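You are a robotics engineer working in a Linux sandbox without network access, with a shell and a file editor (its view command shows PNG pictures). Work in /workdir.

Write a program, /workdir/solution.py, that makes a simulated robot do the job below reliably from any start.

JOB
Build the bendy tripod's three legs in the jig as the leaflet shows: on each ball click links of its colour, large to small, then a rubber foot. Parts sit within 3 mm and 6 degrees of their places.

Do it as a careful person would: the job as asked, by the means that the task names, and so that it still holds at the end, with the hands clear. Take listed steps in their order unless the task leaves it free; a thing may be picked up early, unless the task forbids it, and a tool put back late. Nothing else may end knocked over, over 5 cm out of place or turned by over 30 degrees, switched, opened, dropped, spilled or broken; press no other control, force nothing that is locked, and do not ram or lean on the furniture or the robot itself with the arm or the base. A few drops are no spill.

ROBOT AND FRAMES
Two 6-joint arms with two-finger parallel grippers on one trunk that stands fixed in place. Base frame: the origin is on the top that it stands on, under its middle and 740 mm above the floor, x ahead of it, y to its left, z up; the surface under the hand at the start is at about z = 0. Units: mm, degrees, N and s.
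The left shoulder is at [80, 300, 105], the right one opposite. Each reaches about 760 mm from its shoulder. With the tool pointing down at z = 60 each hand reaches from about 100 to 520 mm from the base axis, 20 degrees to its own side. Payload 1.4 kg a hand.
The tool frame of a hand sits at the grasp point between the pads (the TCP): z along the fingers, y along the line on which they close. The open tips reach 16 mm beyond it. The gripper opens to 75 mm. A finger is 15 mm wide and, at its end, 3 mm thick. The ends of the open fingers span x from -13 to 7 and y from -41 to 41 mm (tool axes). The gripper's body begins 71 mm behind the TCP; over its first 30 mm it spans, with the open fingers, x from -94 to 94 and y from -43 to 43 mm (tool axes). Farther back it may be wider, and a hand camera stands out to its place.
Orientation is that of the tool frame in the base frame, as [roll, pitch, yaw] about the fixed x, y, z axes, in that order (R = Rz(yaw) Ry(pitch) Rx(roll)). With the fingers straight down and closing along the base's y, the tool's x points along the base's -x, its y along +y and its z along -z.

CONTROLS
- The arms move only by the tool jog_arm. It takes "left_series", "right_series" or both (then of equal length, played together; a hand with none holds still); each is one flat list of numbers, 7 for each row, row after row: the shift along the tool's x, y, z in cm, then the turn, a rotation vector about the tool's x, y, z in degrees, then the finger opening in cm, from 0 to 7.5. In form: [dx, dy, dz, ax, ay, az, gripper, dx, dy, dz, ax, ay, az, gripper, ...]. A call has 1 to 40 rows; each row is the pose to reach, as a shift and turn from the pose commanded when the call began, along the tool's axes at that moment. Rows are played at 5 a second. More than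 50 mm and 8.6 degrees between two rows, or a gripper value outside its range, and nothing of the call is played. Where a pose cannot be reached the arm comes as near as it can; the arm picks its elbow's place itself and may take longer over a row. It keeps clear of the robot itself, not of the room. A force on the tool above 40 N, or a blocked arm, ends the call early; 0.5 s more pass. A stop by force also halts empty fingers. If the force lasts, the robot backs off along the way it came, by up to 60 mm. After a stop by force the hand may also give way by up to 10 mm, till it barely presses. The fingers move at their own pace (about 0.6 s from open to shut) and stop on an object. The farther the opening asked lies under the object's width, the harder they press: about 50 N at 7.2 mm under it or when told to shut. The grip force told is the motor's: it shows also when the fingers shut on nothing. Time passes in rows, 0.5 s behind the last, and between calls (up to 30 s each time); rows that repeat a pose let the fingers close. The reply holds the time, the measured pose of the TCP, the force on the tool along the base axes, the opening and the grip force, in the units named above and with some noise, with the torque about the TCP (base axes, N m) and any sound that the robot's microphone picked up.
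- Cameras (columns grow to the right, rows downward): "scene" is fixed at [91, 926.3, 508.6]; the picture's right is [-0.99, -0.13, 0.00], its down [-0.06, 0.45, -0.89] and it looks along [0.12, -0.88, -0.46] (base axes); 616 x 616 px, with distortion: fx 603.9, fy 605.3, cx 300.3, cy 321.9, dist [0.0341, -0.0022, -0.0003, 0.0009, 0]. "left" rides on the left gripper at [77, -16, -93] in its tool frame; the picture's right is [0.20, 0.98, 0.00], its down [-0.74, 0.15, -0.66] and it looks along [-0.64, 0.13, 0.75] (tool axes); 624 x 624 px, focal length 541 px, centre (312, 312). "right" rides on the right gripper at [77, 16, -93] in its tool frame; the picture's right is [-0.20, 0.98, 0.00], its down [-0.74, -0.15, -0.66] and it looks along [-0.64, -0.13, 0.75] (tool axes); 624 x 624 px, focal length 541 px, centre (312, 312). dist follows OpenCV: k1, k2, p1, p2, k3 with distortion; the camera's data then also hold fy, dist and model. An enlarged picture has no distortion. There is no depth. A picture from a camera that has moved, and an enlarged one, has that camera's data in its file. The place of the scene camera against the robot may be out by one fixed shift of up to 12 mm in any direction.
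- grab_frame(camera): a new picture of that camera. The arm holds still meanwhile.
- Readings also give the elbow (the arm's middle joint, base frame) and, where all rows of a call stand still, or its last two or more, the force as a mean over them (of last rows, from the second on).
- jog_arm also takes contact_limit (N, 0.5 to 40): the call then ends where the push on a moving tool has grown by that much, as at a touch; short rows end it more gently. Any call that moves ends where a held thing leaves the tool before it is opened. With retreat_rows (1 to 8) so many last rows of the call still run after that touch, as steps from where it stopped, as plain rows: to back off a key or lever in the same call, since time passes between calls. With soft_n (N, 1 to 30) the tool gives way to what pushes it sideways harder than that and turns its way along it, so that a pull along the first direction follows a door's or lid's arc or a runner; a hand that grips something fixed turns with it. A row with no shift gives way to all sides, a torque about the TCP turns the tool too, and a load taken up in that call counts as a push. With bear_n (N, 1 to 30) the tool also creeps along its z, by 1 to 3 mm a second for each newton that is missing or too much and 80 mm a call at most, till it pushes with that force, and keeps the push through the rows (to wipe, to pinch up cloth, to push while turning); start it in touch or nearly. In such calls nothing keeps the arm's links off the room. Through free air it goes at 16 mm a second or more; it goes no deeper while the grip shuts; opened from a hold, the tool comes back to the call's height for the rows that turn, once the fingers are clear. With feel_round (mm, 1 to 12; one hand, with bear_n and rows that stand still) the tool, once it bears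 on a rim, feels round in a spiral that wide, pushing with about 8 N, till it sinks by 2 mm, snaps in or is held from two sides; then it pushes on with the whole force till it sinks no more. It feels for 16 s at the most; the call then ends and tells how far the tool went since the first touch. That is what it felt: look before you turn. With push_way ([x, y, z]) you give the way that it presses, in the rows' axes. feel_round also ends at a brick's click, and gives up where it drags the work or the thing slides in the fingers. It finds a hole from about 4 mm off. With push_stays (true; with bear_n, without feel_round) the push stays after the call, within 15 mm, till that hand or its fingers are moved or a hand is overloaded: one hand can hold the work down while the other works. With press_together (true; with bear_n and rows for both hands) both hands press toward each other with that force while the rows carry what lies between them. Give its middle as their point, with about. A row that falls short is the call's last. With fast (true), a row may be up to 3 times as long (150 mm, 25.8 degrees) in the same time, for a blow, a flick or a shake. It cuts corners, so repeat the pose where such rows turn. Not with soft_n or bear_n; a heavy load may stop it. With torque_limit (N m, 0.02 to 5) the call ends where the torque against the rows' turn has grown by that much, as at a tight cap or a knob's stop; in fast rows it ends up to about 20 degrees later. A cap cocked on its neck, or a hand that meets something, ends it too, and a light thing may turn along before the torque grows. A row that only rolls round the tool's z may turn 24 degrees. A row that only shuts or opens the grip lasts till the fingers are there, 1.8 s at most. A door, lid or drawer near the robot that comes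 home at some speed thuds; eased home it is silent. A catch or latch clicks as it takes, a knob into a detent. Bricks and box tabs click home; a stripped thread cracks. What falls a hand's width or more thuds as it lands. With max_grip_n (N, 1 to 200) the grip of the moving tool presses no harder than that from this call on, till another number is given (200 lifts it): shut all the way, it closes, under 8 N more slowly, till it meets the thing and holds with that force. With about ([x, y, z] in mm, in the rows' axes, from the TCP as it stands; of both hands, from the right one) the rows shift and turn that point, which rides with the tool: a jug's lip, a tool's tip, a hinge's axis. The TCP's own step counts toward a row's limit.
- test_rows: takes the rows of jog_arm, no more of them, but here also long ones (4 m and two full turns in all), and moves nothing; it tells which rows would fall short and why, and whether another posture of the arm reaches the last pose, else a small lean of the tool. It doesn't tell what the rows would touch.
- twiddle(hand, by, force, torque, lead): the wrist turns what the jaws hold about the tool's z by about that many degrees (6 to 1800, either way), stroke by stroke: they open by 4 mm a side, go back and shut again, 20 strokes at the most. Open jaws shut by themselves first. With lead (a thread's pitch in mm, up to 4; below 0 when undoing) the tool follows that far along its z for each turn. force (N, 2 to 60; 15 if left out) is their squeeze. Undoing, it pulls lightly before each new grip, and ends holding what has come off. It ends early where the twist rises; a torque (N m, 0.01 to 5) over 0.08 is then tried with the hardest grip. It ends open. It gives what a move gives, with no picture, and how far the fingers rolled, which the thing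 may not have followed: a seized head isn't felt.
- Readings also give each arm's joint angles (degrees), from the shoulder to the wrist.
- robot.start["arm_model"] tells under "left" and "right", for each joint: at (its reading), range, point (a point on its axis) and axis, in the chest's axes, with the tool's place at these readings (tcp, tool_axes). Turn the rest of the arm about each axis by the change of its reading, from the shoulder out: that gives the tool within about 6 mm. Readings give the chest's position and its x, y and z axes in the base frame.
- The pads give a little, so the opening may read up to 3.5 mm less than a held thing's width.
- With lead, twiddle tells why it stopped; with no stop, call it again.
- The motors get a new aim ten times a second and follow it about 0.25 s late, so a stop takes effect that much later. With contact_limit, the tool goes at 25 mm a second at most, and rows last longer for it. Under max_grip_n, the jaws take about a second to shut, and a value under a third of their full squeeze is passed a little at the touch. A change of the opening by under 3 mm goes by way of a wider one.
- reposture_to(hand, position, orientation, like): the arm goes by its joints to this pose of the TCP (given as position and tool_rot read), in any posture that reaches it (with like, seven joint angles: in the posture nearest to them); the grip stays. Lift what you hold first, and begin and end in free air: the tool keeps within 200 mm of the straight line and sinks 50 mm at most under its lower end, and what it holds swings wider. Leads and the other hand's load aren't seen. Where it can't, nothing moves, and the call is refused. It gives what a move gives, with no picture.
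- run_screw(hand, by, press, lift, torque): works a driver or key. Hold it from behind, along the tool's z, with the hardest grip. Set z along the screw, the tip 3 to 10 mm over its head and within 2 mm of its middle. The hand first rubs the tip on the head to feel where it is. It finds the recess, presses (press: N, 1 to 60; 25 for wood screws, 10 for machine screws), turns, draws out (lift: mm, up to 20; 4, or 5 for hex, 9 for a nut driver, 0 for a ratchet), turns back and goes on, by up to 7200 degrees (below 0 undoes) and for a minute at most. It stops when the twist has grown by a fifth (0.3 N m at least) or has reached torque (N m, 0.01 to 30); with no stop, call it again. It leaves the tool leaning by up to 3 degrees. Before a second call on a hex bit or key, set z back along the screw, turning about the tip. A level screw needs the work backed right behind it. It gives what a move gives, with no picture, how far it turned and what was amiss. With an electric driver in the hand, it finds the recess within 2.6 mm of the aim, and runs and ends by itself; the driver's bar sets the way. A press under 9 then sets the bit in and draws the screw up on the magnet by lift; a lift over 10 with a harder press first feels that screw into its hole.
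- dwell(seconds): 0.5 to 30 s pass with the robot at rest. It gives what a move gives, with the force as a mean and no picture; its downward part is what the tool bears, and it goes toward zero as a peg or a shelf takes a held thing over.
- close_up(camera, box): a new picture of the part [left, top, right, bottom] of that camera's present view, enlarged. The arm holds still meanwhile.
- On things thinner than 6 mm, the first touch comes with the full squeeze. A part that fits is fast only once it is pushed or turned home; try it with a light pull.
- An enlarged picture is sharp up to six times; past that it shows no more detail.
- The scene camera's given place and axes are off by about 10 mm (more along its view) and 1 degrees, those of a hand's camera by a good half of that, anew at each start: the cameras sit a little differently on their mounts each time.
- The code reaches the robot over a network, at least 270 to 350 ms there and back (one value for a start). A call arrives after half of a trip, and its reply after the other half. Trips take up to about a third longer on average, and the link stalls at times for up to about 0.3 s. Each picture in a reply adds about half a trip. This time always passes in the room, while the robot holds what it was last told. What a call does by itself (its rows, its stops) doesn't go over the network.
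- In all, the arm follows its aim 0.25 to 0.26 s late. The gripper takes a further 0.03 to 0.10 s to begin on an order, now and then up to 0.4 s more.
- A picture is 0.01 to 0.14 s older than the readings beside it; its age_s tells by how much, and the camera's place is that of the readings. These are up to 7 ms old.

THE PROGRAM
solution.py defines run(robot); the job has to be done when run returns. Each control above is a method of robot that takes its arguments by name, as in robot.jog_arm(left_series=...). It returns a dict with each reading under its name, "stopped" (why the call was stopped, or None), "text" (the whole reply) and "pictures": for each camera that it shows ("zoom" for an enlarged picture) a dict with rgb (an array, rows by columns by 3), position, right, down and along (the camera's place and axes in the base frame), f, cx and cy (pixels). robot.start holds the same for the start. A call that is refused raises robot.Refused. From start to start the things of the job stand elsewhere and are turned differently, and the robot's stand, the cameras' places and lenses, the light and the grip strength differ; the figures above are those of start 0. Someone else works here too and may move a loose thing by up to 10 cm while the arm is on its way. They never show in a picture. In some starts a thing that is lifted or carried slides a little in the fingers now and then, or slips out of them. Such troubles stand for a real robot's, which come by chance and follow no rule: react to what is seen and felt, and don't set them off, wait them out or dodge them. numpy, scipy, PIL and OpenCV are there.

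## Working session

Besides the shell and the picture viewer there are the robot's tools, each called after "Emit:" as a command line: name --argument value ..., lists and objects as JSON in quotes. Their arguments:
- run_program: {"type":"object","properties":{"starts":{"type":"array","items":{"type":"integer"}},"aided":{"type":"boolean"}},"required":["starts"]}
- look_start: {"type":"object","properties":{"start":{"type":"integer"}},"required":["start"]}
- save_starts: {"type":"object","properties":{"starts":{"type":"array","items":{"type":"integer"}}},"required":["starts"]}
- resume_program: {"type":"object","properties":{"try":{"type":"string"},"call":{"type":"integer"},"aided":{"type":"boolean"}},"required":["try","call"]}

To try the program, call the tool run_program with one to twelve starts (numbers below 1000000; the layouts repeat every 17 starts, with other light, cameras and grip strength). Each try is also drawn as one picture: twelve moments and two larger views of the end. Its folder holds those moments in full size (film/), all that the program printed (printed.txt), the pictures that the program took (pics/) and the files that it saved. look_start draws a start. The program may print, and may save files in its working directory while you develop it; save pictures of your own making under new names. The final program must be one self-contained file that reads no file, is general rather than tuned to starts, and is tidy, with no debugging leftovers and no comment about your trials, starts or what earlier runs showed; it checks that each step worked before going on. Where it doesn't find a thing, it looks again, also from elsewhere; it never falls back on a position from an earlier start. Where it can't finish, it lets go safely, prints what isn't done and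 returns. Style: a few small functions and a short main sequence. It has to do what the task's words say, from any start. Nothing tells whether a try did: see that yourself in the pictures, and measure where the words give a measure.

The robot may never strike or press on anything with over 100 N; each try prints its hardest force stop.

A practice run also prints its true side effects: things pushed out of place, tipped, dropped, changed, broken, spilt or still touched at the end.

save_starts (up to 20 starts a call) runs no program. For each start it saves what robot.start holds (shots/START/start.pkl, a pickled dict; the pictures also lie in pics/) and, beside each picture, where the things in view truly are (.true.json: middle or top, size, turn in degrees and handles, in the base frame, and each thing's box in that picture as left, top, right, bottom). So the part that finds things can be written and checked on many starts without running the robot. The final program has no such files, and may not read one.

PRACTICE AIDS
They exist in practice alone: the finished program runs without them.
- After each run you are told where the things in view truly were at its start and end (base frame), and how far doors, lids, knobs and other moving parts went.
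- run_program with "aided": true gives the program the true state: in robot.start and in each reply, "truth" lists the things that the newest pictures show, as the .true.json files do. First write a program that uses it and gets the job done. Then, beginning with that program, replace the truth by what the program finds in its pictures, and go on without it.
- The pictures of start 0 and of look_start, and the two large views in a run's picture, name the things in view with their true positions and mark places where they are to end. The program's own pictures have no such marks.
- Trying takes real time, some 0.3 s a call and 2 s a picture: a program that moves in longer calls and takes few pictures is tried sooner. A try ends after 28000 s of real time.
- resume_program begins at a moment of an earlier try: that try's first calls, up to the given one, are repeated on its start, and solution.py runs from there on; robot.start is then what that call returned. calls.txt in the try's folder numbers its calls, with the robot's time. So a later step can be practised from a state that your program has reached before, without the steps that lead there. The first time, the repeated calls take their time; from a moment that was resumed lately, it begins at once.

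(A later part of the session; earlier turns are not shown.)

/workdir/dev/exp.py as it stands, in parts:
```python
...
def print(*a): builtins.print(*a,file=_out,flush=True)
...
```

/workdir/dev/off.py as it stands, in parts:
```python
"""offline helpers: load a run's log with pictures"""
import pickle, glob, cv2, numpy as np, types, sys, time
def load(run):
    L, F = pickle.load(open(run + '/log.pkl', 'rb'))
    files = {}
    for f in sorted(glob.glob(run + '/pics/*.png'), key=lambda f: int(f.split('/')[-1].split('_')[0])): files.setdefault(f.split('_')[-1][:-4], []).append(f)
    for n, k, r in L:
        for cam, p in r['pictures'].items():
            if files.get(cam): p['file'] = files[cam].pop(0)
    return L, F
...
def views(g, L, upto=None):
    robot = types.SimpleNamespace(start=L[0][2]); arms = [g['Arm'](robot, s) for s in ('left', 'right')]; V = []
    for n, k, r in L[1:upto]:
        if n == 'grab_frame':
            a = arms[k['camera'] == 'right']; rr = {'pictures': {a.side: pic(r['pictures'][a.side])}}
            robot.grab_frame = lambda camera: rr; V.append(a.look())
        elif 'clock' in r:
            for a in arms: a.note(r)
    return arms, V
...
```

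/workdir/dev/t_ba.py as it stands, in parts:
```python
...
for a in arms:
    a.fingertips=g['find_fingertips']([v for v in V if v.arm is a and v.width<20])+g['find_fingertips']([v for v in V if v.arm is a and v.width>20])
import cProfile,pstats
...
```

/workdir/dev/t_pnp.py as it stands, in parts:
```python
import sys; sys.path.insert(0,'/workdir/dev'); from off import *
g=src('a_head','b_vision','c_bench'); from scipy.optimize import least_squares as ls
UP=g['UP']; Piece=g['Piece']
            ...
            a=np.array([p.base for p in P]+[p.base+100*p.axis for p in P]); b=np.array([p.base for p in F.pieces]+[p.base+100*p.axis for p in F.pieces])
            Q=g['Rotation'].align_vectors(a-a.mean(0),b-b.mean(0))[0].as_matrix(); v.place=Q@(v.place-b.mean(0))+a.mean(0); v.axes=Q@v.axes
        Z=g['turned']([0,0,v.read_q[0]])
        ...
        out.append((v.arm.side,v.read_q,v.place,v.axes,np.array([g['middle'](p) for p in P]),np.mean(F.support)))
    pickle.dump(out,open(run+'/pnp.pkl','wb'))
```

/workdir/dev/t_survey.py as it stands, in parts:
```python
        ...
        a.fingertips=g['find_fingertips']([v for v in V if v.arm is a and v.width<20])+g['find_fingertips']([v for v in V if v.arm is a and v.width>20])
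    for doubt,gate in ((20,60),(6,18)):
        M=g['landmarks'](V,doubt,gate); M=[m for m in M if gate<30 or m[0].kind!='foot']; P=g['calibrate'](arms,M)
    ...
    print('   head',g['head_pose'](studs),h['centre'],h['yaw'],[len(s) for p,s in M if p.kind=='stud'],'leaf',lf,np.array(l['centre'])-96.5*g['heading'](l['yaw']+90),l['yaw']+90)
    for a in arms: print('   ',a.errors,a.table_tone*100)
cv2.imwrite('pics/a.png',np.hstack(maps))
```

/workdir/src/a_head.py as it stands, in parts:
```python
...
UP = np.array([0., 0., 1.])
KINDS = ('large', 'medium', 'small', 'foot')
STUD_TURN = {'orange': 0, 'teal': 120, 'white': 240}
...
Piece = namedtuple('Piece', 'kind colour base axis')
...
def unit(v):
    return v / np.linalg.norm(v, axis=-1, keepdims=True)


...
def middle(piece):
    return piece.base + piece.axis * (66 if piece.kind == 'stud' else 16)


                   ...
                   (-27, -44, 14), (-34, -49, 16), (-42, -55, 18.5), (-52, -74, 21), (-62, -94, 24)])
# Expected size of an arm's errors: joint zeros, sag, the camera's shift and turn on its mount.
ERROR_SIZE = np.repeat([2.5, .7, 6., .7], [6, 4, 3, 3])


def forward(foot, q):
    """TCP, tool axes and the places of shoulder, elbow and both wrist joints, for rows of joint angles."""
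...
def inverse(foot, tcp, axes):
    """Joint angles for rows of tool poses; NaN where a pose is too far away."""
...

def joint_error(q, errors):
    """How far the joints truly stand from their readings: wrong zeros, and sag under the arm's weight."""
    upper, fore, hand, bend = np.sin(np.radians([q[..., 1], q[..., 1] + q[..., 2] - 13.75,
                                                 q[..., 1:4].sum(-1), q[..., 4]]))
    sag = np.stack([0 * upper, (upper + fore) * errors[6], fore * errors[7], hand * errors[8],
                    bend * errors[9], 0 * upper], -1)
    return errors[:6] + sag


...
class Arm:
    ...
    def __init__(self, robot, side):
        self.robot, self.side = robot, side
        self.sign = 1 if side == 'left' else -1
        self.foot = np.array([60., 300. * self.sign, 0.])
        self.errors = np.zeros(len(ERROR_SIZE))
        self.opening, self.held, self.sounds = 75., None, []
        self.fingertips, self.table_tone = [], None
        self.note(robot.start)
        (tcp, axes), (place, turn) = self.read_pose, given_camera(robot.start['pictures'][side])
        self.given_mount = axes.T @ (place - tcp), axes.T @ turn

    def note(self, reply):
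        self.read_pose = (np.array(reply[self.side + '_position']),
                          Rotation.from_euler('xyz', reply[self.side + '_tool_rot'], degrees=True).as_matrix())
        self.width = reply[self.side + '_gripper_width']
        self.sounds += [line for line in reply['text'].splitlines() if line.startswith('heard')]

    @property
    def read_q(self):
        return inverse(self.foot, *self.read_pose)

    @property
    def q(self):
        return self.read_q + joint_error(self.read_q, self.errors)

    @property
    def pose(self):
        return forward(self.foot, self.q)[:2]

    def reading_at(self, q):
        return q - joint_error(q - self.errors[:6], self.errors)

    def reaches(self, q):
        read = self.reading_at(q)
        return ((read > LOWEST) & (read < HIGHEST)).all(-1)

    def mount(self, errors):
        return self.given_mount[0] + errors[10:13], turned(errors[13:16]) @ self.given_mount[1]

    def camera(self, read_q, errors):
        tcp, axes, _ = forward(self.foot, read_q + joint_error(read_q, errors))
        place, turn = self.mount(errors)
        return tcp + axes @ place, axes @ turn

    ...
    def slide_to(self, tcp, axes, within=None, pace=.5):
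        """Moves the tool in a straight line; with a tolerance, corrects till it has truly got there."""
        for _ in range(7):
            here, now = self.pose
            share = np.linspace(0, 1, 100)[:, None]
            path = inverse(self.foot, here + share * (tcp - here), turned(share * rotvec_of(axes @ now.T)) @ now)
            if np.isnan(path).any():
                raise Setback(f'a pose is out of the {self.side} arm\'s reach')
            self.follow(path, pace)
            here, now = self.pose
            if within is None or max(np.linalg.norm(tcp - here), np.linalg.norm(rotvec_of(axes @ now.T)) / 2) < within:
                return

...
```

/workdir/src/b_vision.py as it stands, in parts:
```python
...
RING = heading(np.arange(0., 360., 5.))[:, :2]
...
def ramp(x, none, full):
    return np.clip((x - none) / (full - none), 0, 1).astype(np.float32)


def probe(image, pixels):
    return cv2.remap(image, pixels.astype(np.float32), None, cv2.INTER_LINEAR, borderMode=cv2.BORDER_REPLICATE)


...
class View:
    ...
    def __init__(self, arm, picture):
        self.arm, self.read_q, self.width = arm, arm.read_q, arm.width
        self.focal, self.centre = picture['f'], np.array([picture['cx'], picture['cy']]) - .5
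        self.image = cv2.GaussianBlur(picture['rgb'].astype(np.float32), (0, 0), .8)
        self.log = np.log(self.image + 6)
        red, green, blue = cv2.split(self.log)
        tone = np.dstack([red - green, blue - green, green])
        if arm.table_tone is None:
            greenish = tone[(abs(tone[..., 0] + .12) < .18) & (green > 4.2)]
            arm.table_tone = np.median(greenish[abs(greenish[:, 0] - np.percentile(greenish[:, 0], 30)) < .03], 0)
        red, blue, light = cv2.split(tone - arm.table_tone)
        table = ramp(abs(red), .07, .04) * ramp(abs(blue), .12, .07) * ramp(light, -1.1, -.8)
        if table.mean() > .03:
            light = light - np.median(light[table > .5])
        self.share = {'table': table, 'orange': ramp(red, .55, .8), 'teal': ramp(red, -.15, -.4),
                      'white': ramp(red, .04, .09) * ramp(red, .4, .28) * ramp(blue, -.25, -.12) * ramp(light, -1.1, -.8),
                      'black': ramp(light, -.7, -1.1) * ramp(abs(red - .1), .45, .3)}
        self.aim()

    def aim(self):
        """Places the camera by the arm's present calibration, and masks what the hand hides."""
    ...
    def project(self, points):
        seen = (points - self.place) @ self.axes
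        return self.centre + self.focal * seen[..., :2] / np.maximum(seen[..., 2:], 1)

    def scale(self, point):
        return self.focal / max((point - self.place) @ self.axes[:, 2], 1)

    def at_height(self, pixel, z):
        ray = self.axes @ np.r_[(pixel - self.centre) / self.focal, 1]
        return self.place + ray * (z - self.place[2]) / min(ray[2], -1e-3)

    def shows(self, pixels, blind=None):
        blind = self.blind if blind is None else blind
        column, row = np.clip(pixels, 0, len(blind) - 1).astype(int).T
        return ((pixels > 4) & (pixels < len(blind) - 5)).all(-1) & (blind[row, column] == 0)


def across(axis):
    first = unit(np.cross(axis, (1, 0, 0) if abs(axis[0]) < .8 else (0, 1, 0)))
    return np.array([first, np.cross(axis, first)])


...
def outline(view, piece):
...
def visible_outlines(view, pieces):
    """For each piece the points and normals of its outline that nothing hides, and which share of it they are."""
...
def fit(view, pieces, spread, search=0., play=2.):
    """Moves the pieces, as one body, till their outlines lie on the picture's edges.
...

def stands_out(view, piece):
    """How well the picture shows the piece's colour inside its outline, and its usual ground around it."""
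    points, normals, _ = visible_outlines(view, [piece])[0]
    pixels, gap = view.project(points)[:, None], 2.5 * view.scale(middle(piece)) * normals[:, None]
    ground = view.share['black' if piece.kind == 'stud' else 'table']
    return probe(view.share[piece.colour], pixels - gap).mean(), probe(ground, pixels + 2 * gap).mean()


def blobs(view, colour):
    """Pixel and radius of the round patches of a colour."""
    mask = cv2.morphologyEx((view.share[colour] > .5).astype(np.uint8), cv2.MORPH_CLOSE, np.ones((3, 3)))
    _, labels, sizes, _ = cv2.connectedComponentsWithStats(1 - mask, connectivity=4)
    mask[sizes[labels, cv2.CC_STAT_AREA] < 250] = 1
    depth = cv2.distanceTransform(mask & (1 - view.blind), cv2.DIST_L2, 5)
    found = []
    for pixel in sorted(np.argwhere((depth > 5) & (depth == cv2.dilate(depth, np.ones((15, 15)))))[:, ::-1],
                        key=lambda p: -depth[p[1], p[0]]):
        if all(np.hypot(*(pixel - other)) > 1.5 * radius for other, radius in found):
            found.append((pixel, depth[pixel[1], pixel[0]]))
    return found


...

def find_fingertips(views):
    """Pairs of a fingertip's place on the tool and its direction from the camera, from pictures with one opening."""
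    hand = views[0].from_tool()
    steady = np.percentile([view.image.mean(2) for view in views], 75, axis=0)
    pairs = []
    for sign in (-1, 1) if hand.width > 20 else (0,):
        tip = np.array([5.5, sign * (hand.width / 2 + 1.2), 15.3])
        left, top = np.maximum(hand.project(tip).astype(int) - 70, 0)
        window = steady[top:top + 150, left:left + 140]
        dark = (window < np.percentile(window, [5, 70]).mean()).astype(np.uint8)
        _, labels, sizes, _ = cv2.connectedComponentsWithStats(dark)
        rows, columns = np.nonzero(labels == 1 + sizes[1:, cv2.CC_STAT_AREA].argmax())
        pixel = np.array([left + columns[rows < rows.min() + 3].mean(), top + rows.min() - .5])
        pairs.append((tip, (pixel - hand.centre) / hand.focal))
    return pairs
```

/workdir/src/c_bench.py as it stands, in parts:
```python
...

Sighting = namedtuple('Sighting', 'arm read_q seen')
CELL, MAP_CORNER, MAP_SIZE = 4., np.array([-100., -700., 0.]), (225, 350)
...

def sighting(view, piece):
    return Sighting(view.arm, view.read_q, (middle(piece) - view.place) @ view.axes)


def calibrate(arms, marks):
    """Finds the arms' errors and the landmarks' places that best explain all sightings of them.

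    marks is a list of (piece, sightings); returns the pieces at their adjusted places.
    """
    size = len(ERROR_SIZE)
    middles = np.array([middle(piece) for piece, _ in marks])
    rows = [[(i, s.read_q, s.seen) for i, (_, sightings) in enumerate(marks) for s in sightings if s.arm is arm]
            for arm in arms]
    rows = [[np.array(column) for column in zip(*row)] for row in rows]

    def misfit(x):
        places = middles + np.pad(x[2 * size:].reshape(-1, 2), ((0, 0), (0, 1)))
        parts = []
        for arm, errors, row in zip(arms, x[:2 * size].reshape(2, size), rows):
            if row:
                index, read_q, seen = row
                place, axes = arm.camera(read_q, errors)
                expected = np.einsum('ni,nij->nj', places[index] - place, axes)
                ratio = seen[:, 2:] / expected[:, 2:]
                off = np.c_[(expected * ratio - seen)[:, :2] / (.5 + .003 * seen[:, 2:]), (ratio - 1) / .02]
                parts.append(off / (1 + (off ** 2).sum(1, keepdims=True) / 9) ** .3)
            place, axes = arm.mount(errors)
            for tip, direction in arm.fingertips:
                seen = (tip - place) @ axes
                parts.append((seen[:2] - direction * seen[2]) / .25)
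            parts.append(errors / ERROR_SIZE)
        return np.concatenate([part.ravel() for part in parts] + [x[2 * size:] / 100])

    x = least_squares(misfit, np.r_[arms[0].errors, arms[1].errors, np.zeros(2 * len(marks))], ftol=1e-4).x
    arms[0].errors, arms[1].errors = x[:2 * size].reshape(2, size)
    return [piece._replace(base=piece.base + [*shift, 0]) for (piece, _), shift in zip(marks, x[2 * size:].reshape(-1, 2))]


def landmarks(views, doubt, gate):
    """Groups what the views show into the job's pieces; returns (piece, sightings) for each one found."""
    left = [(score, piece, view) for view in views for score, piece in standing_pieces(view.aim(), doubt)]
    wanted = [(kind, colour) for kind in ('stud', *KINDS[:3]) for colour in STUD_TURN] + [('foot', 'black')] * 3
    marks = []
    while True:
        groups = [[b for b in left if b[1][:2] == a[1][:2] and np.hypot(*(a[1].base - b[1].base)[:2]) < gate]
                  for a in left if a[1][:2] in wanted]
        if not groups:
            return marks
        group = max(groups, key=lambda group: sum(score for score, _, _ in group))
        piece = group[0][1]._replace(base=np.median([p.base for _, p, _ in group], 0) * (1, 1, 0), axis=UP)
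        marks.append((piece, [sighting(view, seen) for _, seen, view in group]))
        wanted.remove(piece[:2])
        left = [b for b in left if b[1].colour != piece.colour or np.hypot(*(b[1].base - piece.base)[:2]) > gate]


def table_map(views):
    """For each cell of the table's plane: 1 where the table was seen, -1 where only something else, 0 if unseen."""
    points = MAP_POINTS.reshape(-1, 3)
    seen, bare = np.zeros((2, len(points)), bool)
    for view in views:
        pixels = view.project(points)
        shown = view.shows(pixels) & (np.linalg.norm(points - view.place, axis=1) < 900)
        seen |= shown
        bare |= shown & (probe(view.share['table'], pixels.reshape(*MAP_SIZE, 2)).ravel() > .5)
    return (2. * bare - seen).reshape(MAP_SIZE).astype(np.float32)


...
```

```bash
cd /workdir && cat > dev/t_model.py <<'E'
import sys; sys.path.insert(0,'/workdir/dev'); from off import *
g=src('a_head','b_vision','c_bench'); from scipy.optimize import least_squares as ls
for run in sys.argv[1:]:
    if '007' in run:
        L0=pickle.load(open(run+'/log.pkl','rb')); objs,res,B=pickle.load(open(run+'/ba.pkl','rb'))
        L=[(n,k,dict(r,pictures=r.get('pictures') or {})) for n,k,r in L0]
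        for n,k,r in L:
            for p in r['pictures'].values(): p['file']=None
        import off; off.pic=lambda p:p
        arms,V=views(g,[l for l in L if l[1].get('camera')!='scene']); idx=[i for i,l in enumerate(L) if l[0]=='grab_frame' and l[1]['camera']!='scene']
        D=[(r['h'],V[idx.index(r['i'])].read_q,r['p'],r['R'],np.array([o[1].mean(0) for o in r['O']]),1) for r in res if len(r['O'])>=4]
    else:
        L,_=load(run); arms,V=views(g,L); D=pickle.load(open(run+'/pnp.pkl','rb'))
    for a in arms:
        W=sorted({round(v.width/10) for v in V if v.arm is a})
        for w in W:
            vs=[v for v in V if v.arm is a and round(v.width/10)==w]
            if len(vs)>3: a.fingertips+=g['find_fingertips'](vs)
        d=[x for x in D if x[0]==a.side and x[5]>.8]
        def f(x):
            o=[]
            for _,q,p,R,P,_ in d:
                pl,ax=a.camera(q,x[:16]); e=(P-pl-x[16:])@ax; s=(P-p)@R; o.append(((e[:,:2]/e[:,2:]*s[:,2:]-s[:,:2])/(.3+.002*s[:,2:])).ravel()/np.sqrt(len(P)/3)); o.append([(e[:,2]/s[:,2]-1).mean()/.006])
            pl,ax=a.mount(x[:16])
            for tip,dr in a.fingertips: s=(tip-pl)@ax; o.append((s[:2]-dr*s[2])/.25)
            return np.r_[np.concatenate(o),x[:16]/g['ERROR_SIZE'],x[16:]/20]
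        s=ls(f,np.zeros(19),loss='soft_l1'); x=s.x
        r=L[0][2]; p0=np.array(r[a.side+'_position']); R0=g['Rotation'].from_euler('xyz',r[a.side+'_tool_rot'],degrees=True).as_matrix(); q0=g['inverse'](a.foot,p0,R0)
        p1=g['forward'](a.foot,q0+g['joint_error'](q0,x[:16]))[0]+x[16:]
        print(run[-7:],a.side[0],len(d),'rms %.2f'%s.fun.std(),x[:6],x[6:10],x[10:13],x[13:16],'foot',x[16:],'tcp err at start',p1-p0)
E
python3 dev/t_model.py runs/012_start15 runs/013_start*;  python3 dev/t_model.py runs/007_start1 runs/007_start12
```

```text
start15 l 10 rms 0.39 [-0.5 -1.  -0.1  0.4  1.5  1.9] [-0.   0.   0.5 -0.3] [-5.1  1.1 10. ] [-0.1  0.2 -0.2] foot [ 1.9 -2.3  0.8] tcp err at start [0.4 0.8 7.3]
start15 r 6 rms 0.29 [ 0.2 -0.2 -0.9  0.2 -0.3 -3. ] [ 0.  -0.1  0.4 -0.1] [ 6.6  3.9 -5.3] [ 0.4  0.1 -0.1] foot [-0.7  1.5 -1. ] tcp err at start [ 0.3 -0.6  4.5]
_start0 l 9 rms 0.51 [ 0.8 -0.2 -0.5 -0.8 -2.6 -1.2] [ 0.   0.   0.2 -0.1] [-1.7 -2.4 -0.8] [ 0.  -0.  -0.1] foot [-2.8  4.6 -0.3] tcp err at start [2.6 1.1 2. ]
_start0 r 5 rms 0.43 [ 0.8 -0.3  0.3  1.6 -1.4  2. ] [-0.1 -0.1  0.3 -0.1] [ 1.3  1.3 -0. ] [ 0.2 -0.4  0.1] foot [11.7 -0.7 -0.4] tcp err at start [4.1 1.8 3.2]
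start14 l 8 rms 1.05 [ 2.4  0.7 -1.5 -5.8 -4.3  1.1] [ 0.1 -0.   0.1  2.5] [-7.1  7.4  9.3] [ 0.2 -0.1 -0.6] foot [-27.5   5.8  -3. ] tcp err at start [ 3.4  9.7 -5.5]
start14 r 4 rms 0.23 [ 0.2 -0.9  0.  -0.4 -0.7 -0.7] [ 0.   0.1 -0.   0. ] [ 4.1  2.8 -3.2] [ 0.1 -0.1 -0. ] foot [-2.1  0.1  0.9] tcp err at start [-1.5 -1.   5.2]
_start3 l 8 rms 0.56 [-0.4 -1.2 -0.8 -2.7  1.3  0.6] [ 0.   0.  -0.1 -0. ] [-2.1 -2.4 -5.2] [-0.2  0.3  0. ] foot [-14.5  -0.9  -1.7] tcp err at start [0.2 0.6 6.1]
_start3 r 6 rms 0.51 [-0.4 -0.6  0.6  4.6  0.5 -1.1] [-0.  -0.1 -0.   0.1] [ 5.   3.1 -7.8] [0.3 0.1 0.2] foot [20.1 -2.5 -7.2] tcp err at start [-1.  -4.2 -0.4]
_start7 l 7 rms 0.34 [-0.4 -1.3  0.3 -0.1  2.  -1.2] [-0.1  0.1  0.3 -0.1] [ 6.6 -4.5 -4.2] [0.  0.3 0.1] foot [ 1.8 -0.5  0.9] tcp err at start [0.7 1.7 7. ]
_start7 r 8 rms 0.31 [ 0.  -0.8 -0.2  2.6 -0.6  1.9] [ 0.  -0.   0.2  0. ] [-1.9  1.3  7.4] [ 0.1 -0.2  0.4] foot [10.1 -1.  -2.4] tcp err at start [ 0.  -1.1  5.2]
_start1 l 16 rms 0.52 [-0.6 -0.2  0.2 -1.   2.4  1.2] [0.2 0.2 0.6 0.6] [-11.6  -3.3   1.2] [0.1 0.8 0.3] foot [-3.8 -2.2 -2.6] tcp err at start [-0.8  2.1 -5.2]
_start1 r 18 rms 0.44 [ 1.  -1.   0.5  0.4 -3.1 -3.3] [0.4 0.4 0.5 0. ] [ 3.7 -2.1  0.6] [ 0.3 -0.2  0.1] foot [ 4.5  5.7 -1.6] tcp err at start [-0.6  0.2 -1.8]
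start12 l 19 rms 0.42 [-0.7 -0.8  0.8  0.7  1.5  0.7] [0.4 0.1 0.7 0. ] [ 8.9 -6.2 -8.6] [-0.5  0.1  0.6] foot [ 7.  -0.5  0.2] tcp err at start [ 0.   0.2 -1.6]
start12 r 19 rms 0.49 [ 0.7 -0.8  0.2 -2.2 -1.4 -0.6] [0.6 0.4 0.5 0.4] [ 8.6  2.8 -8.9] [-0.4  0.1 -0.4] foot [-5.7  1.7  1. ] tcp err at start [ 1.4  1.2 -3.3]
```

```bash
cd /workdir && python3 - <<'E'
s=open('src/a_head.py').read()
s=s.replace('''# Expected size of an arm's errors: joint zeros, sag, the camera's shift and turn on its mount.
ERROR_SIZE = np.repeat([2.5, .7, 6., .7], [6, 4, 3, 3])
''','''# An arm's errors: joint zeros, sag, the camera's shift and turn on its mount, the TCP's shift at the start.
ERROR_USUAL = np.repeat([0, .4, 0], [6, 4, 9])
ERROR_SIZE = np.repeat([.9, 3., .25, 6., .5, 2.5], [3, 3, 4, 3, 3, 3])
''')
s=s.replace("self.errors = np.zeros(len(ERROR_SIZE))","self.errors = ERROR_USUAL")
s=s.replace("""        self.note(robot.start)
""","""        self.note(robot.start)
        self.start_q = self.read_q
""")
s=s.replace("""    @property
    def pose(self):
        return forward(self.foot, self.q)[:2]
""","""    @property
    def pose(self):
        return forward(self.base, self.q)[:2]

    def set_errors(self, errors):
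        self.errors, self.base = errors, self.base_for(errors)

    def base_for(self, errors):
        \"\"\"Where the arm's foot must be taken to stand: the readings are nearly right at the start pose.\"\"\"
        read, true = forward(self.foot, np.array([self.start_q, self.start_q + errors[:6]]))[0]
        return self.foot + read - true + errors[16:19]
""")
s=s.replace("""        self.errors = ERROR_USUAL
""","")
s=s.replace("""        self.start_q = self.read_q
""","""        self.start_q = self.read_q
        self.set_errors(ERROR_USUAL)
""")
s=s.replace("tcp, axes, _ = forward(self.foot, read_q + joint_error(read_q, errors))","tcp, axes, _ = forward(self.base_for(errors), read_q + joint_error(read_q, errors))")
s=s.replace("path = inverse(self.foot, here + share","path = inverse(self.base, here + share")
open('src/a_head.py','w').write(s)

s=open('src/b_vision.py').read()
a=s.index('def blobs('); b=s.index('def find_fingertips')
s=s[:a]+'''def blobs(view):
    """The round patches of a part's size: colour, pixel, and whether the table or the head's disc surrounds them."""
    found = []
    for colour in (*STUD_TURN, 'black'):
        mask = cv2.morphologyEx((view.share[colour] > .5).astype(np.uint8), cv2.MORPH_CLOSE, np.ones((3, 3)))
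        _, labels, sizes, _ = cv2.connectedComponentsWithStats(1 - mask, connectivity=4)
        mask[sizes[labels, cv2.CC_STAT_AREA] < 250] = 1
        depth = cv2.distanceTransform(mask & (1 - view.blind), cv2.DIST_L2, 5)
        rows, columns = np.nonzero((depth > 5) & (depth == cv2.dilate(depth, np.ones((15, 15)))))
        taken = []
        for radius, *pixel in sorted(zip(depth[rows, columns], columns, rows), reverse=True):
            if any(np.hypot(*(other - pixel)) < 1.5 * size for other, size in taken):
                continue
            pixel = np.array(pixel)
            taken.append((pixel, radius))
            place = view.at_height(pixel, 13)
            around = pixel + (1.25 * radius + 4) * RING
            around = around[view.shows(around)]
            if 7 < radius / view.scale(place) < 22 and np.linalg.norm(place - view.place) < 800 and len(around) > 30:
                found += [(colour, pixel, ground) for ground in ('table', 'disc')
                          if probe(view.share[ground], around[None]).mean() > .35]
    return found


def standing_pieces(view, doubt=6.):
    """The upright parts and the studs in a picture, with scores; doubt is the likely error of the camera's height."""
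    found = []
    for colour, pixel, ground in blobs(view):
        kinds = {'table': KINDS[:3], 'disc': ('stud',)} if colour != 'black' else {'table': ('foot',), 'disc': ()}
        guesses = []
        for kind in kinds[ground]:
            piece = Piece(kind, colour, np.zeros(3), UP)
            piece = piece._replace(base=view.at_height(pixel, middle(piece)[2] - 3) * (1, 1, 0))
            (piece,), (support,), (shown,) = fit(view, [piece], (30, 30, doubt, .3, .3, .3), search=7, play=3)
            if shown > .55 and filled(view, piece) > .6:
                guesses.append((support - .3 * (1 - shown) - .03 * (piece.base[2] / doubt) ** 2, piece))
        found += [max(guesses, key=lambda guess: guess[0])] if guesses else []
    return [(score, piece) for score, piece in found if score > .55]


'''+s[b:]
a=s.index('def stands_out'); b=s.index('def blobs(')
s=s[:a]+'''def filled(view, piece):
    """How well the picture shows the piece's colour just inside its outline."""
    points, normals, _ = visible_outlines(view, [piece])[0]
    inside = view.project(points) - 2.5 * view.scale(middle(piece)) * normals
    return probe(view.share[piece.colour], inside[None]).mean()


'''+s[b:]
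s=s.replace("""'black': ramp(light, -.7, -1.1) * ramp(abs(red - .1), .45, .3)}""","""'black': ramp(light, -.7, -1.1) * ramp(abs(red - .1), .45, .3),
                      'disc': ramp(light, -.2, -.4) * ramp(abs(red - .15), .3, .2) * (1 - table)}""")
s=s.replace('''def across(axis):
    first = unit(np.cross(axis, (1, 0, 0) if abs(axis[0]) < .8 else (0, 1, 0)))
    return np.array([first, np.cross(axis, first)])
''','''def across(axis):
    """Two unit vectors at right angles to the axis and to each other."""
    return np.linalg.svd(axis[None])[2][1:]
''')
open('src/b_vision.py','w').write(s)

s=open('src/c_bench.py').read()
s=s.replace("Sighting = namedtuple('Sighting', 'arm read_q seen')","Sighting = namedtuple('Sighting', 'arm read_q seen blur')")
s=s.replace('''def sighting(view, piece):
    return Sighting(view.arm, view.read_q, (middle(piece) - view.place) @ view.axes)
''','''def sighting(view, piece):
    """Where a camera saw a piece, in the camera's own frame; one of unknown kind is placed only roughly."""
    seen = (middle(piece) - view.place) @ view.axes
    sideways = (.5 if piece.kind else 2.5) + .003 * seen[2]
    return Sighting(view.arm, view.read_q, seen, (sideways, sideways, seen[2] * (.025 if piece.kind else 9)))
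''')
s=s.replace("(i, s.read_q, s.seen) for","(i, *s[1:]) for").replace("index, read_q, seen = row","index, read_q, seen, blur = row")
s=s.replace('''                ratio = seen[:, 2:] / expected[:, 2:]
                off = np.c_[(expected * ratio - seen)[:, :2] / (.5 + .003 * seen[:, 2:]), (ratio - 1) / .02]
''','''                off = (np.c_[expected[:, :2] * seen[:, 2:] / expected[:, 2:], expected[:, 2]] - seen) / blur
''')
s=s.replace("parts.append(errors / ERROR_SIZE)","parts.append((errors - ERROR_USUAL) / ERROR_SIZE)")
s=s.replace("    arms[0].errors, arms[1].errors = x[:2 * size].reshape(2, size)\n","    for arm, errors in zip(arms, x[:2 * size].reshape(2, size)):\n        arm.set_errors(errors)\n")
a=s.index('def landmarks('); b=s.index('def table_map')
s=s[:a]+'''def landmarks(found, gate):
    """Groups finds (score, piece, view) of one kind and colour that lie together; the best supported come first."""
    marks = []
    while found:
        groups = [[b for b in found if b[1][:2] == a[1][:2] and np.hypot(*(a[1].base - b[1].base)[:2]) < gate]
                  for a in found]
        group = max(groups, key=lambda group: sum(score for score, _, _ in group))
        piece = group[0][1]._replace(base=np.median([p.base for _, p, _ in group], 0) * (1, 1, 0), axis=UP)
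        marks.append((piece, [sighting(view, seen) for _, seen, view in group]))
        found = [b for b in found if not any(b is member for member in group)
                 and (b[1].colour != piece.colour or np.hypot(*(b[1].base - piece.base)[:2]) > 20)]
    return marks


def calibrate_roughly(arms, views):
    """Makes the patches of colour that the views show fall together on the table."""
    patches = [(view, colour, pixel) for view in views for colour, pixel, ground in blobs(view) if ground == 'table']
    for gate in (70, 40, 20):
        for view in views:
            view.aim()
        found = [(1, Piece(None, colour, view.at_height(pixel, 16) * (1, 1, 0), UP), view) for view, colour, pixel in patches]
        calibrate(arms, [mark for mark in landmarks(found, gate) if len(mark[1]) > 1])


def wanted(marks):
    """Of the landmarks, the best one for each piece of the job."""
    missing = [(kind, colour) for kind in ('stud', *KINDS[:3]) for colour in STUD_TURN] + [('foot', 'black')] * 3
    return [mark for mark in marks if mark[0][:2] in missing and not missing.remove(mark[0][:2])]


'''+s[b:]
open('src/c_bench.py','w').write(s)
s=open('dev/t_survey.py').read()
a=s.index('    for doubt,gate'); b=s.index('    out=[]')
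s=s[:a]+'''    g['calibrate_roughly'](arms,V); t1=time.time()-t0; rough=[a.errors[:6] for a in arms]
    found=[(sc,p,v) for v in V for sc,p in g['standing_pieces'](v.aim())]; A=g['landmarks'](found,18); M=g['wanted'](A); P=g['calibrate'](arms,M)
    print('   rough',round(t1),*rough,'extra',[(p.kind,p.colour,p.base[:2].round().tolist(),len(s)) for p,s in A if not any(p is m[0] for m in M)])
'''+s[b:]
open('dev/t_survey.py','w').write(s)
E
export OMP_NUM_THREADS=1; python3 dev/t_survey.py runs/012_start15 runs/013_start14 > /tmp/o1 & python3 dev/t_survey.py runs/013_start[037]; wait; cat /tmp/o1
```

```text
   rough 16 [ 0.4  0.1 -0.3 -1.2 -2.1 -1.1] [ 0.4  0.8 -0.2  1.5 -1.8  1.7] extra [('small', 'white', [276.0, 114.0], 2), ('medium', 'white', [242.0, -792.0], 1), ('stud', 'white', [236.0, -755.0], 1), ('stud', 'white', [33.0, 23.0], 1), ('small', 'white', [272.0, 242.0], 1)]
runs/013_start0 31 s 15 fb12:6.2 so8:6.4 sw9:6.5 mw9:4.2 mt7:5.6 fb7:4.5 lt7:6.1 mo7:4.9 st7:6.1 lw5:7.8 fb4:3.2 lo4:3.7
   head (array([275.9, 179.6,   0. ]), np.float64(-0.6550356295800074)) [279.0, 180.0, 46.0] -90.0 [6, 3, 3] leaf (array([476., 104.,   0.]), np.float64(-4.0)) [484.6 104.1 133. ] -3.0
    [ 0.5 -0.1 -0.2 -1.2 -2.4 -1.2  0.4  0.3  0.5  0.2 -1.5 -2.3 -0.9  0.  -0.1 -0.1  0.7 -0.8  1.1] [ -9.5  -9.8 484.1]
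    [ 0.4  0.3 -0.5  1.7 -1.4  1.9  0.4  0.3  0.5  0.   1.6  1.4 -0.2  0.2 -0.5  0.1 -0.7  0.8  1.2] [ -9.1  -8.  494.6]
   rough 23 [-0.1  0.2 -0.7 -3.8  1.2  0.7] [-0.   0.5  0.1  4.4  0.1 -1.1] extra [('stud', 'white', [197.0, -830.0], 1), ('stud', 'white', [642.0, 389.0], 1), ('small', 'white', [226.0, 68.0], 1), ('stud', 'white', [13.0, 7.0], 1), ('medium', 'white', [-21.0, -31.0], 1)]
runs/013_start3 38 s 15 mo10:2.7 st9:3.3 lt9:2.0 fb7:3.7 so7:2.9 mw8:1.9 sw7:2.9 lw7:3.6 lo4:5.9 fb3:3.3 fb3:5.2 mt1:5.9
   head (array([227.2, 130.9,   0. ]), np.float64(0.22300145030630186)) [229.0, 130.0, 46.0] -90.0 [4, 4, 4] leaf (array([444., 212.,   0.]), np.float64(4.0)) [441.9 207.6 133. ] 5.0
    [-0.4 -0.2 -0.8 -3.7  1.1  0.5  0.4  0.3  0.4  0.2 -0.9 -1.9 -4.9 -0.  -0.2  0.1 -0.4  0.8  2.1] [-10.   -6.  487.5]
    [-0.  -0.7 -0.1  4.8  0.4 -1.   0.4  0.4  0.4  0.2  5.3  2.8 -7.8  0.2  0.   0.1  0.4 -0.8 -0.2] [-10.4  -7.6 486.3]
   rough 16 [ 0.  -0.  -0.4 -0.2  1.8 -0.8] [ 0.2 -0.6 -0.6  2.7 -1.   1.8] extra [('small', 'white', [277.0, 43.0], 4), ('small', 'white', [277.0, -87.0], 3)]
runs/013_start7 32 s 14 fb9:4.1 fb9:3.2 lw11:3.2 mo9:2.8 so8:5.1 lt8:4.5 lo8:4.8 mt8:4.2 sw9:4.3 st8:4.8 fb6:4.1 mw6:4.5
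   head (array([275.8, -21.4,   0. ]), np.float64(-0.11297771693794835)) [279.0, -20.0, 46.0] -90.0 [10, 4] leaf (array([472.,  76.,   0.]), np.float64(2.0)) [475.5  78.3 133. ] 1.0
    [-0.2 -0.6 -0.6  0.1  1.8 -1.   0.4  0.3  0.4  0.2  7.6 -4.5 -4.   0.1 -0.1  0.   0.1 -0.3  2.9] [-12.1  -7.6 490. ]
    [ 0.3 -0.7 -0.8  2.8 -0.9  2.   0.4  0.3  0.5  0.2 -1.6  1.1  7.2 -0.  -0.2  0.3 -0.1  0.3  2.8] [-10.9  -8.2 486. ]
   rough 11 [-0.4  0.4 -0.7  0.2  1.7  2.1] [ 0.6 -0.5 -0.2 -0.1 -0.4 -3.1] extra [('small', 'white', [362.0, 187.0], 2), ('small', 'white', [293.0, -180.0], 1), ('medium', 'white', [33.0, 13.0], 1), ('small', 'white', [275.0, 95.0], 1)]
runs/012_start15 26 s 15 lt11:3.2 mo11:4.0 fb10:3.1 st9:2.8 so8:4.1 lo6:5.3 mw7:1.9 fb5:8.2 lw6:4.1 sw5:3.4 fb4:5.8 mt4:6.6
   head (array([321. , 141.8,   0. ]), np.float64(-45.19778131493729)) [325.0, 142.0, 46.0] -135.0 [7, 4, 3] leaf (array([428., -32.,   0.]), np.float64(-46.0)) [430.  -32.6 133. ] -46.0
    [-0.3 -0.1 -0.6  0.2  1.4  1.9  0.4  0.3  0.5 -0.  -4.   0.7 10.5 -0.2 -0.4 -0.2 -0.  -0.3  2.4] [-13.8  -4.7 501.2]
    [ 0.4 -0.5 -0.6 -0.1 -0.1 -3.1  0.4  0.2  0.5  0.2  7.5  3.8 -5.2  0.3 -0.2 -0.1  0.   0.3  2.3] [ -7.   -7.6 488.1]
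   rough 13 [ 1.5 -0.4 -0.2 -5.9 -4.3  1.3] [-0.2 -0.2 -0.5 -0.4 -1.  -0.8] extra [('small', 'white', [280.0, 189.0], 1)]
runs/013_start14 29 s 15 st10:5.4 lt9:4.6 fb8:0.7 fb8:1.3 sw9:2.8 fb7:6.0 mt7:5.0 mw7:6.5 mo6:3.4 so5:9.2 lo5:5.3 lw4:7.5
   head (array([277.9, 127.8,   0. ]), np.float64(0.8180526817929369)) [279.0, 130.0, 46.0] -90.0 [7, 5, 1] leaf (array([492., 196.,   0.]), np.float64(-4.0)) [491.7 203.7 133. ] -4.0
    [ 1.6 -0.2 -0.5 -6.  -4.8  1.2  0.4  0.3  0.5  0.8 -8.2  9.   8.6  0.8  0.5 -0.2  1.1  1.7 -1.6] [ -9.1 -12.2 484.8]
    [-0.1 -0.3 -0.7 -0.6 -0.7 -0.6  0.4  0.4  0.4  0.3  5.   2.5 -2.9 -0.  -0.5 -0.1 -1.1 -1.7  1.6] [ -8.9 -12.3 484.8]
```

```bash
cd /workdir && cat >> dev/t_survey.py <<'E'
E
python3 - <<'E'
s=open('/workdir/dev/t_survey.py').read()
s=s.replace("    for a in arms: print('   ',a.errors,a.table_tone*100)\n","    pickle.dump(([a.errors for a in arms],[tuple(p) for p in P],g['head_pose'](studs)),open(run+'/survey.pkl','wb'))\n")
open('/workdir/dev/t_survey.py','w').write(s)
E
cat > dev/t_tone.py <<'E'
import sys; sys.path.insert(0,'/workdir/dev'); from off import *
g=src('a_head','b_vision','c_bench'); UP=g['UP']
for run in sys.argv[1:]:
    L,_=load(run); arms,V=views(g,L); E,P,(c,yaw)=pickle.load(open(run+'/survey.pkl','rb')); P=[g['Piece'](*p) for p in P if p[0]!='stud']
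    P+=[g['Piece']('stud',k,c+31*g['heading'](yaw+a),UP) for k,a in g['STUD_TURN'].items()]
    for a,e in zip(arms,E): a.set_errors(e)
    S={}
    for v in V:
        v.aim(); r,gr,b=cv2.split(v.log); tone=np.dstack([r-gr,b-gr,gr])-v.arm.table_tone; t=v.share['table']>.5
        if t.mean()>.03: tone[...,2]-=np.median(tone[...,2][t])
        def add(k,pts):
            u=v.project(pts); u=u[v.shows(u)]
            if len(u): S.setdefault((v.arm.side[0],k),[]).append(g['probe'](tone.astype(np.float32),u[None])[0])
        for p in P:
            pts,n,_=g['visible_outlines'](v,[p])[0]; m=g['middle'](p)
            if v.shows(v.project(m[None]))[0]: add(p.colour+('S' if p.kind=='stud' else ''),m+.65*(pts-m))
        if v.shows(v.project(c[None]+58*UP))[0]: add('disc',c+58*UP+5*g['heading'](np.arange(0,360,30.)))
        pts=g['MAP_POINTS'][50:130:3,70:280:3].reshape(-1,3); add('table',pts[np.array([np.linalg.norm(pts-p.base,axis=1) for p in P]).min(0)>90][::1])
    for k in sorted(S,key=lambda k:k[::-1]):
        if k[0]==('l' if '0' in run[-1] or '5' in run[-1] else 'r') and k[1] not in('orangeS','tealS'):
            q=np.percentile(np.vstack(S[k]),[3,50,97] if k[1]!='table' else [10,50,75],axis=0).T; print(run[-2:],k,(q*100).round().astype(int).tolist())
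E
export OMP_NUM_THREADS=1; python3 dev/t_survey.py runs/012_start15 runs/013_start14 > /tmp/o1 & python3 dev/t_survey.py runs/013_start[037] >/tmp/o2; wait; python3 dev/t_tone.py runs/012_start15 runs/013_start* | sort -k3,3 -s
```

```text
15 ('l', 'black') [[-1, 11, 18], [-7, 4, 12], [-246, -208, -162]]
t0 ('l', 'black') [[8, 17, 25], [-9, 2, 12], [-228, -205, -172]]
14 ('r', 'black') [[4, 12, 19], [-7, 5, 13], [-243, -214, -167]]
t3 ('r', 'black') [[1, 12, 19], [-7, 4, 13], [-248, -212, -109]]
t7 ('r', 'black') [[1, 11, 20], [-6, 4, 14], [-233, -208, -166]]
15 ('l', 'disc') [[10, 12, 14], [13, 14, 16], [-97, -76, -68]]
t0 ('l', 'disc') [[10, 11, 15], [13, 15, 16], [-87, -61, -54]]
14 ('r', 'disc') [[8, 10, 14], [8, 16, 18], [-107, -103, -37]]
t3 ('r', 'disc') [[9, 10, 15], [12, 16, 18], [-103, -99, -73]]
t7 ('r', 'disc') [[6, 8, 11], [16, 17, 18], [-103, -81, -76]]
15 ('l', 'orange') [[69, 86, 90], [-91, -76, -28], [-95, -70, -8]]
t0 ('l', 'orange') [[71, 88, 95], [-97, -81, -25], [-87, -67, -7]]
14 ('r', 'orange') [[45, 84, 89], [-95, -76, -18], [-121, -77, -38]]
t3 ('r', 'orange') [[71, 86, 91], [-92, -77, -34], [-112, -68, -15]]
t7 ('r', 'orange') [[70, 83, 90], [-95, -78, -38], [-106, -67, -22]]
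15 ('l', 'table') [[0, 1, 3], [-4, -1, 0], [-47, -8, -1]]
t0 ('l', 'table') [[3, 4, 5], [-5, -3, -2], [-18, -1, 3]]
14 ('r', 'table') [[-1, 0, 0], [-1, 1, 1], [-7, 3, 6]]
t3 ('r', 'table') [[-1, 0, 1], [-1, 0, 1], [-8, 2, 5]]
t7 ('r', 'table') [[-4, 0, 0], [-1, 1, 2], [-8, 0, 4]]
15 ('l', 'teal') [[-114, -99, -46], [1, 8, 11], [-78, -38, 13]]
t0 ('l', 'teal') [[-109, -90, -48], [3, 8, 13], [-88, -41, 12]]
14 ('r', 'teal') [[-116, -93, -46], [2, 7, 12], [-83, -40, 0]]
t3 ('r', 'teal') [[-120, -101, -60], [2, 8, 13], [-77, -33, 11]]
t7 ('r', 'teal') [[-110, -91, 80], [-57, 7, 13], [-95, -40, 13]]
15 ('l', 'white') [[13, 15, 19], [-3, 2, 6], [-26, 6, 46]]
t0 ('l', 'white') [[12, 17, 25], [-3, 1, 7], [-38, 7, 42]]
14 ('r', 'white') [[10, 13, 18], [-4, 2, 6], [-41, 2, 35]]
t3 ('r', 'white') [[12, 15, 18], [-5, 0, 6], [-41, 1, 45]]
t7 ('r', 'white') [[10, 15, 19], [-3, 1, 8], [-32, 9, 49]]
15 ('l', 'whiteS') [[14, 15, 19], [1, 5, 7], [-4, 17, 53]]
t0 ('l', 'whiteS') [[14, 17, 23], [-1, 5, 8], [-13, 13, 51]]
14 ('r', 'whiteS') [[12, 13, 16], [2, 7, 8], [-6, 12, 51]]
t3 ('r', 'whiteS') [[13, 14, 18], [0, 6, 8], [-22, 14, 55]]
t7 ('r', 'whiteS') [[10, 13, 18], [0, 7, 10], [0, 15, 45]]
```

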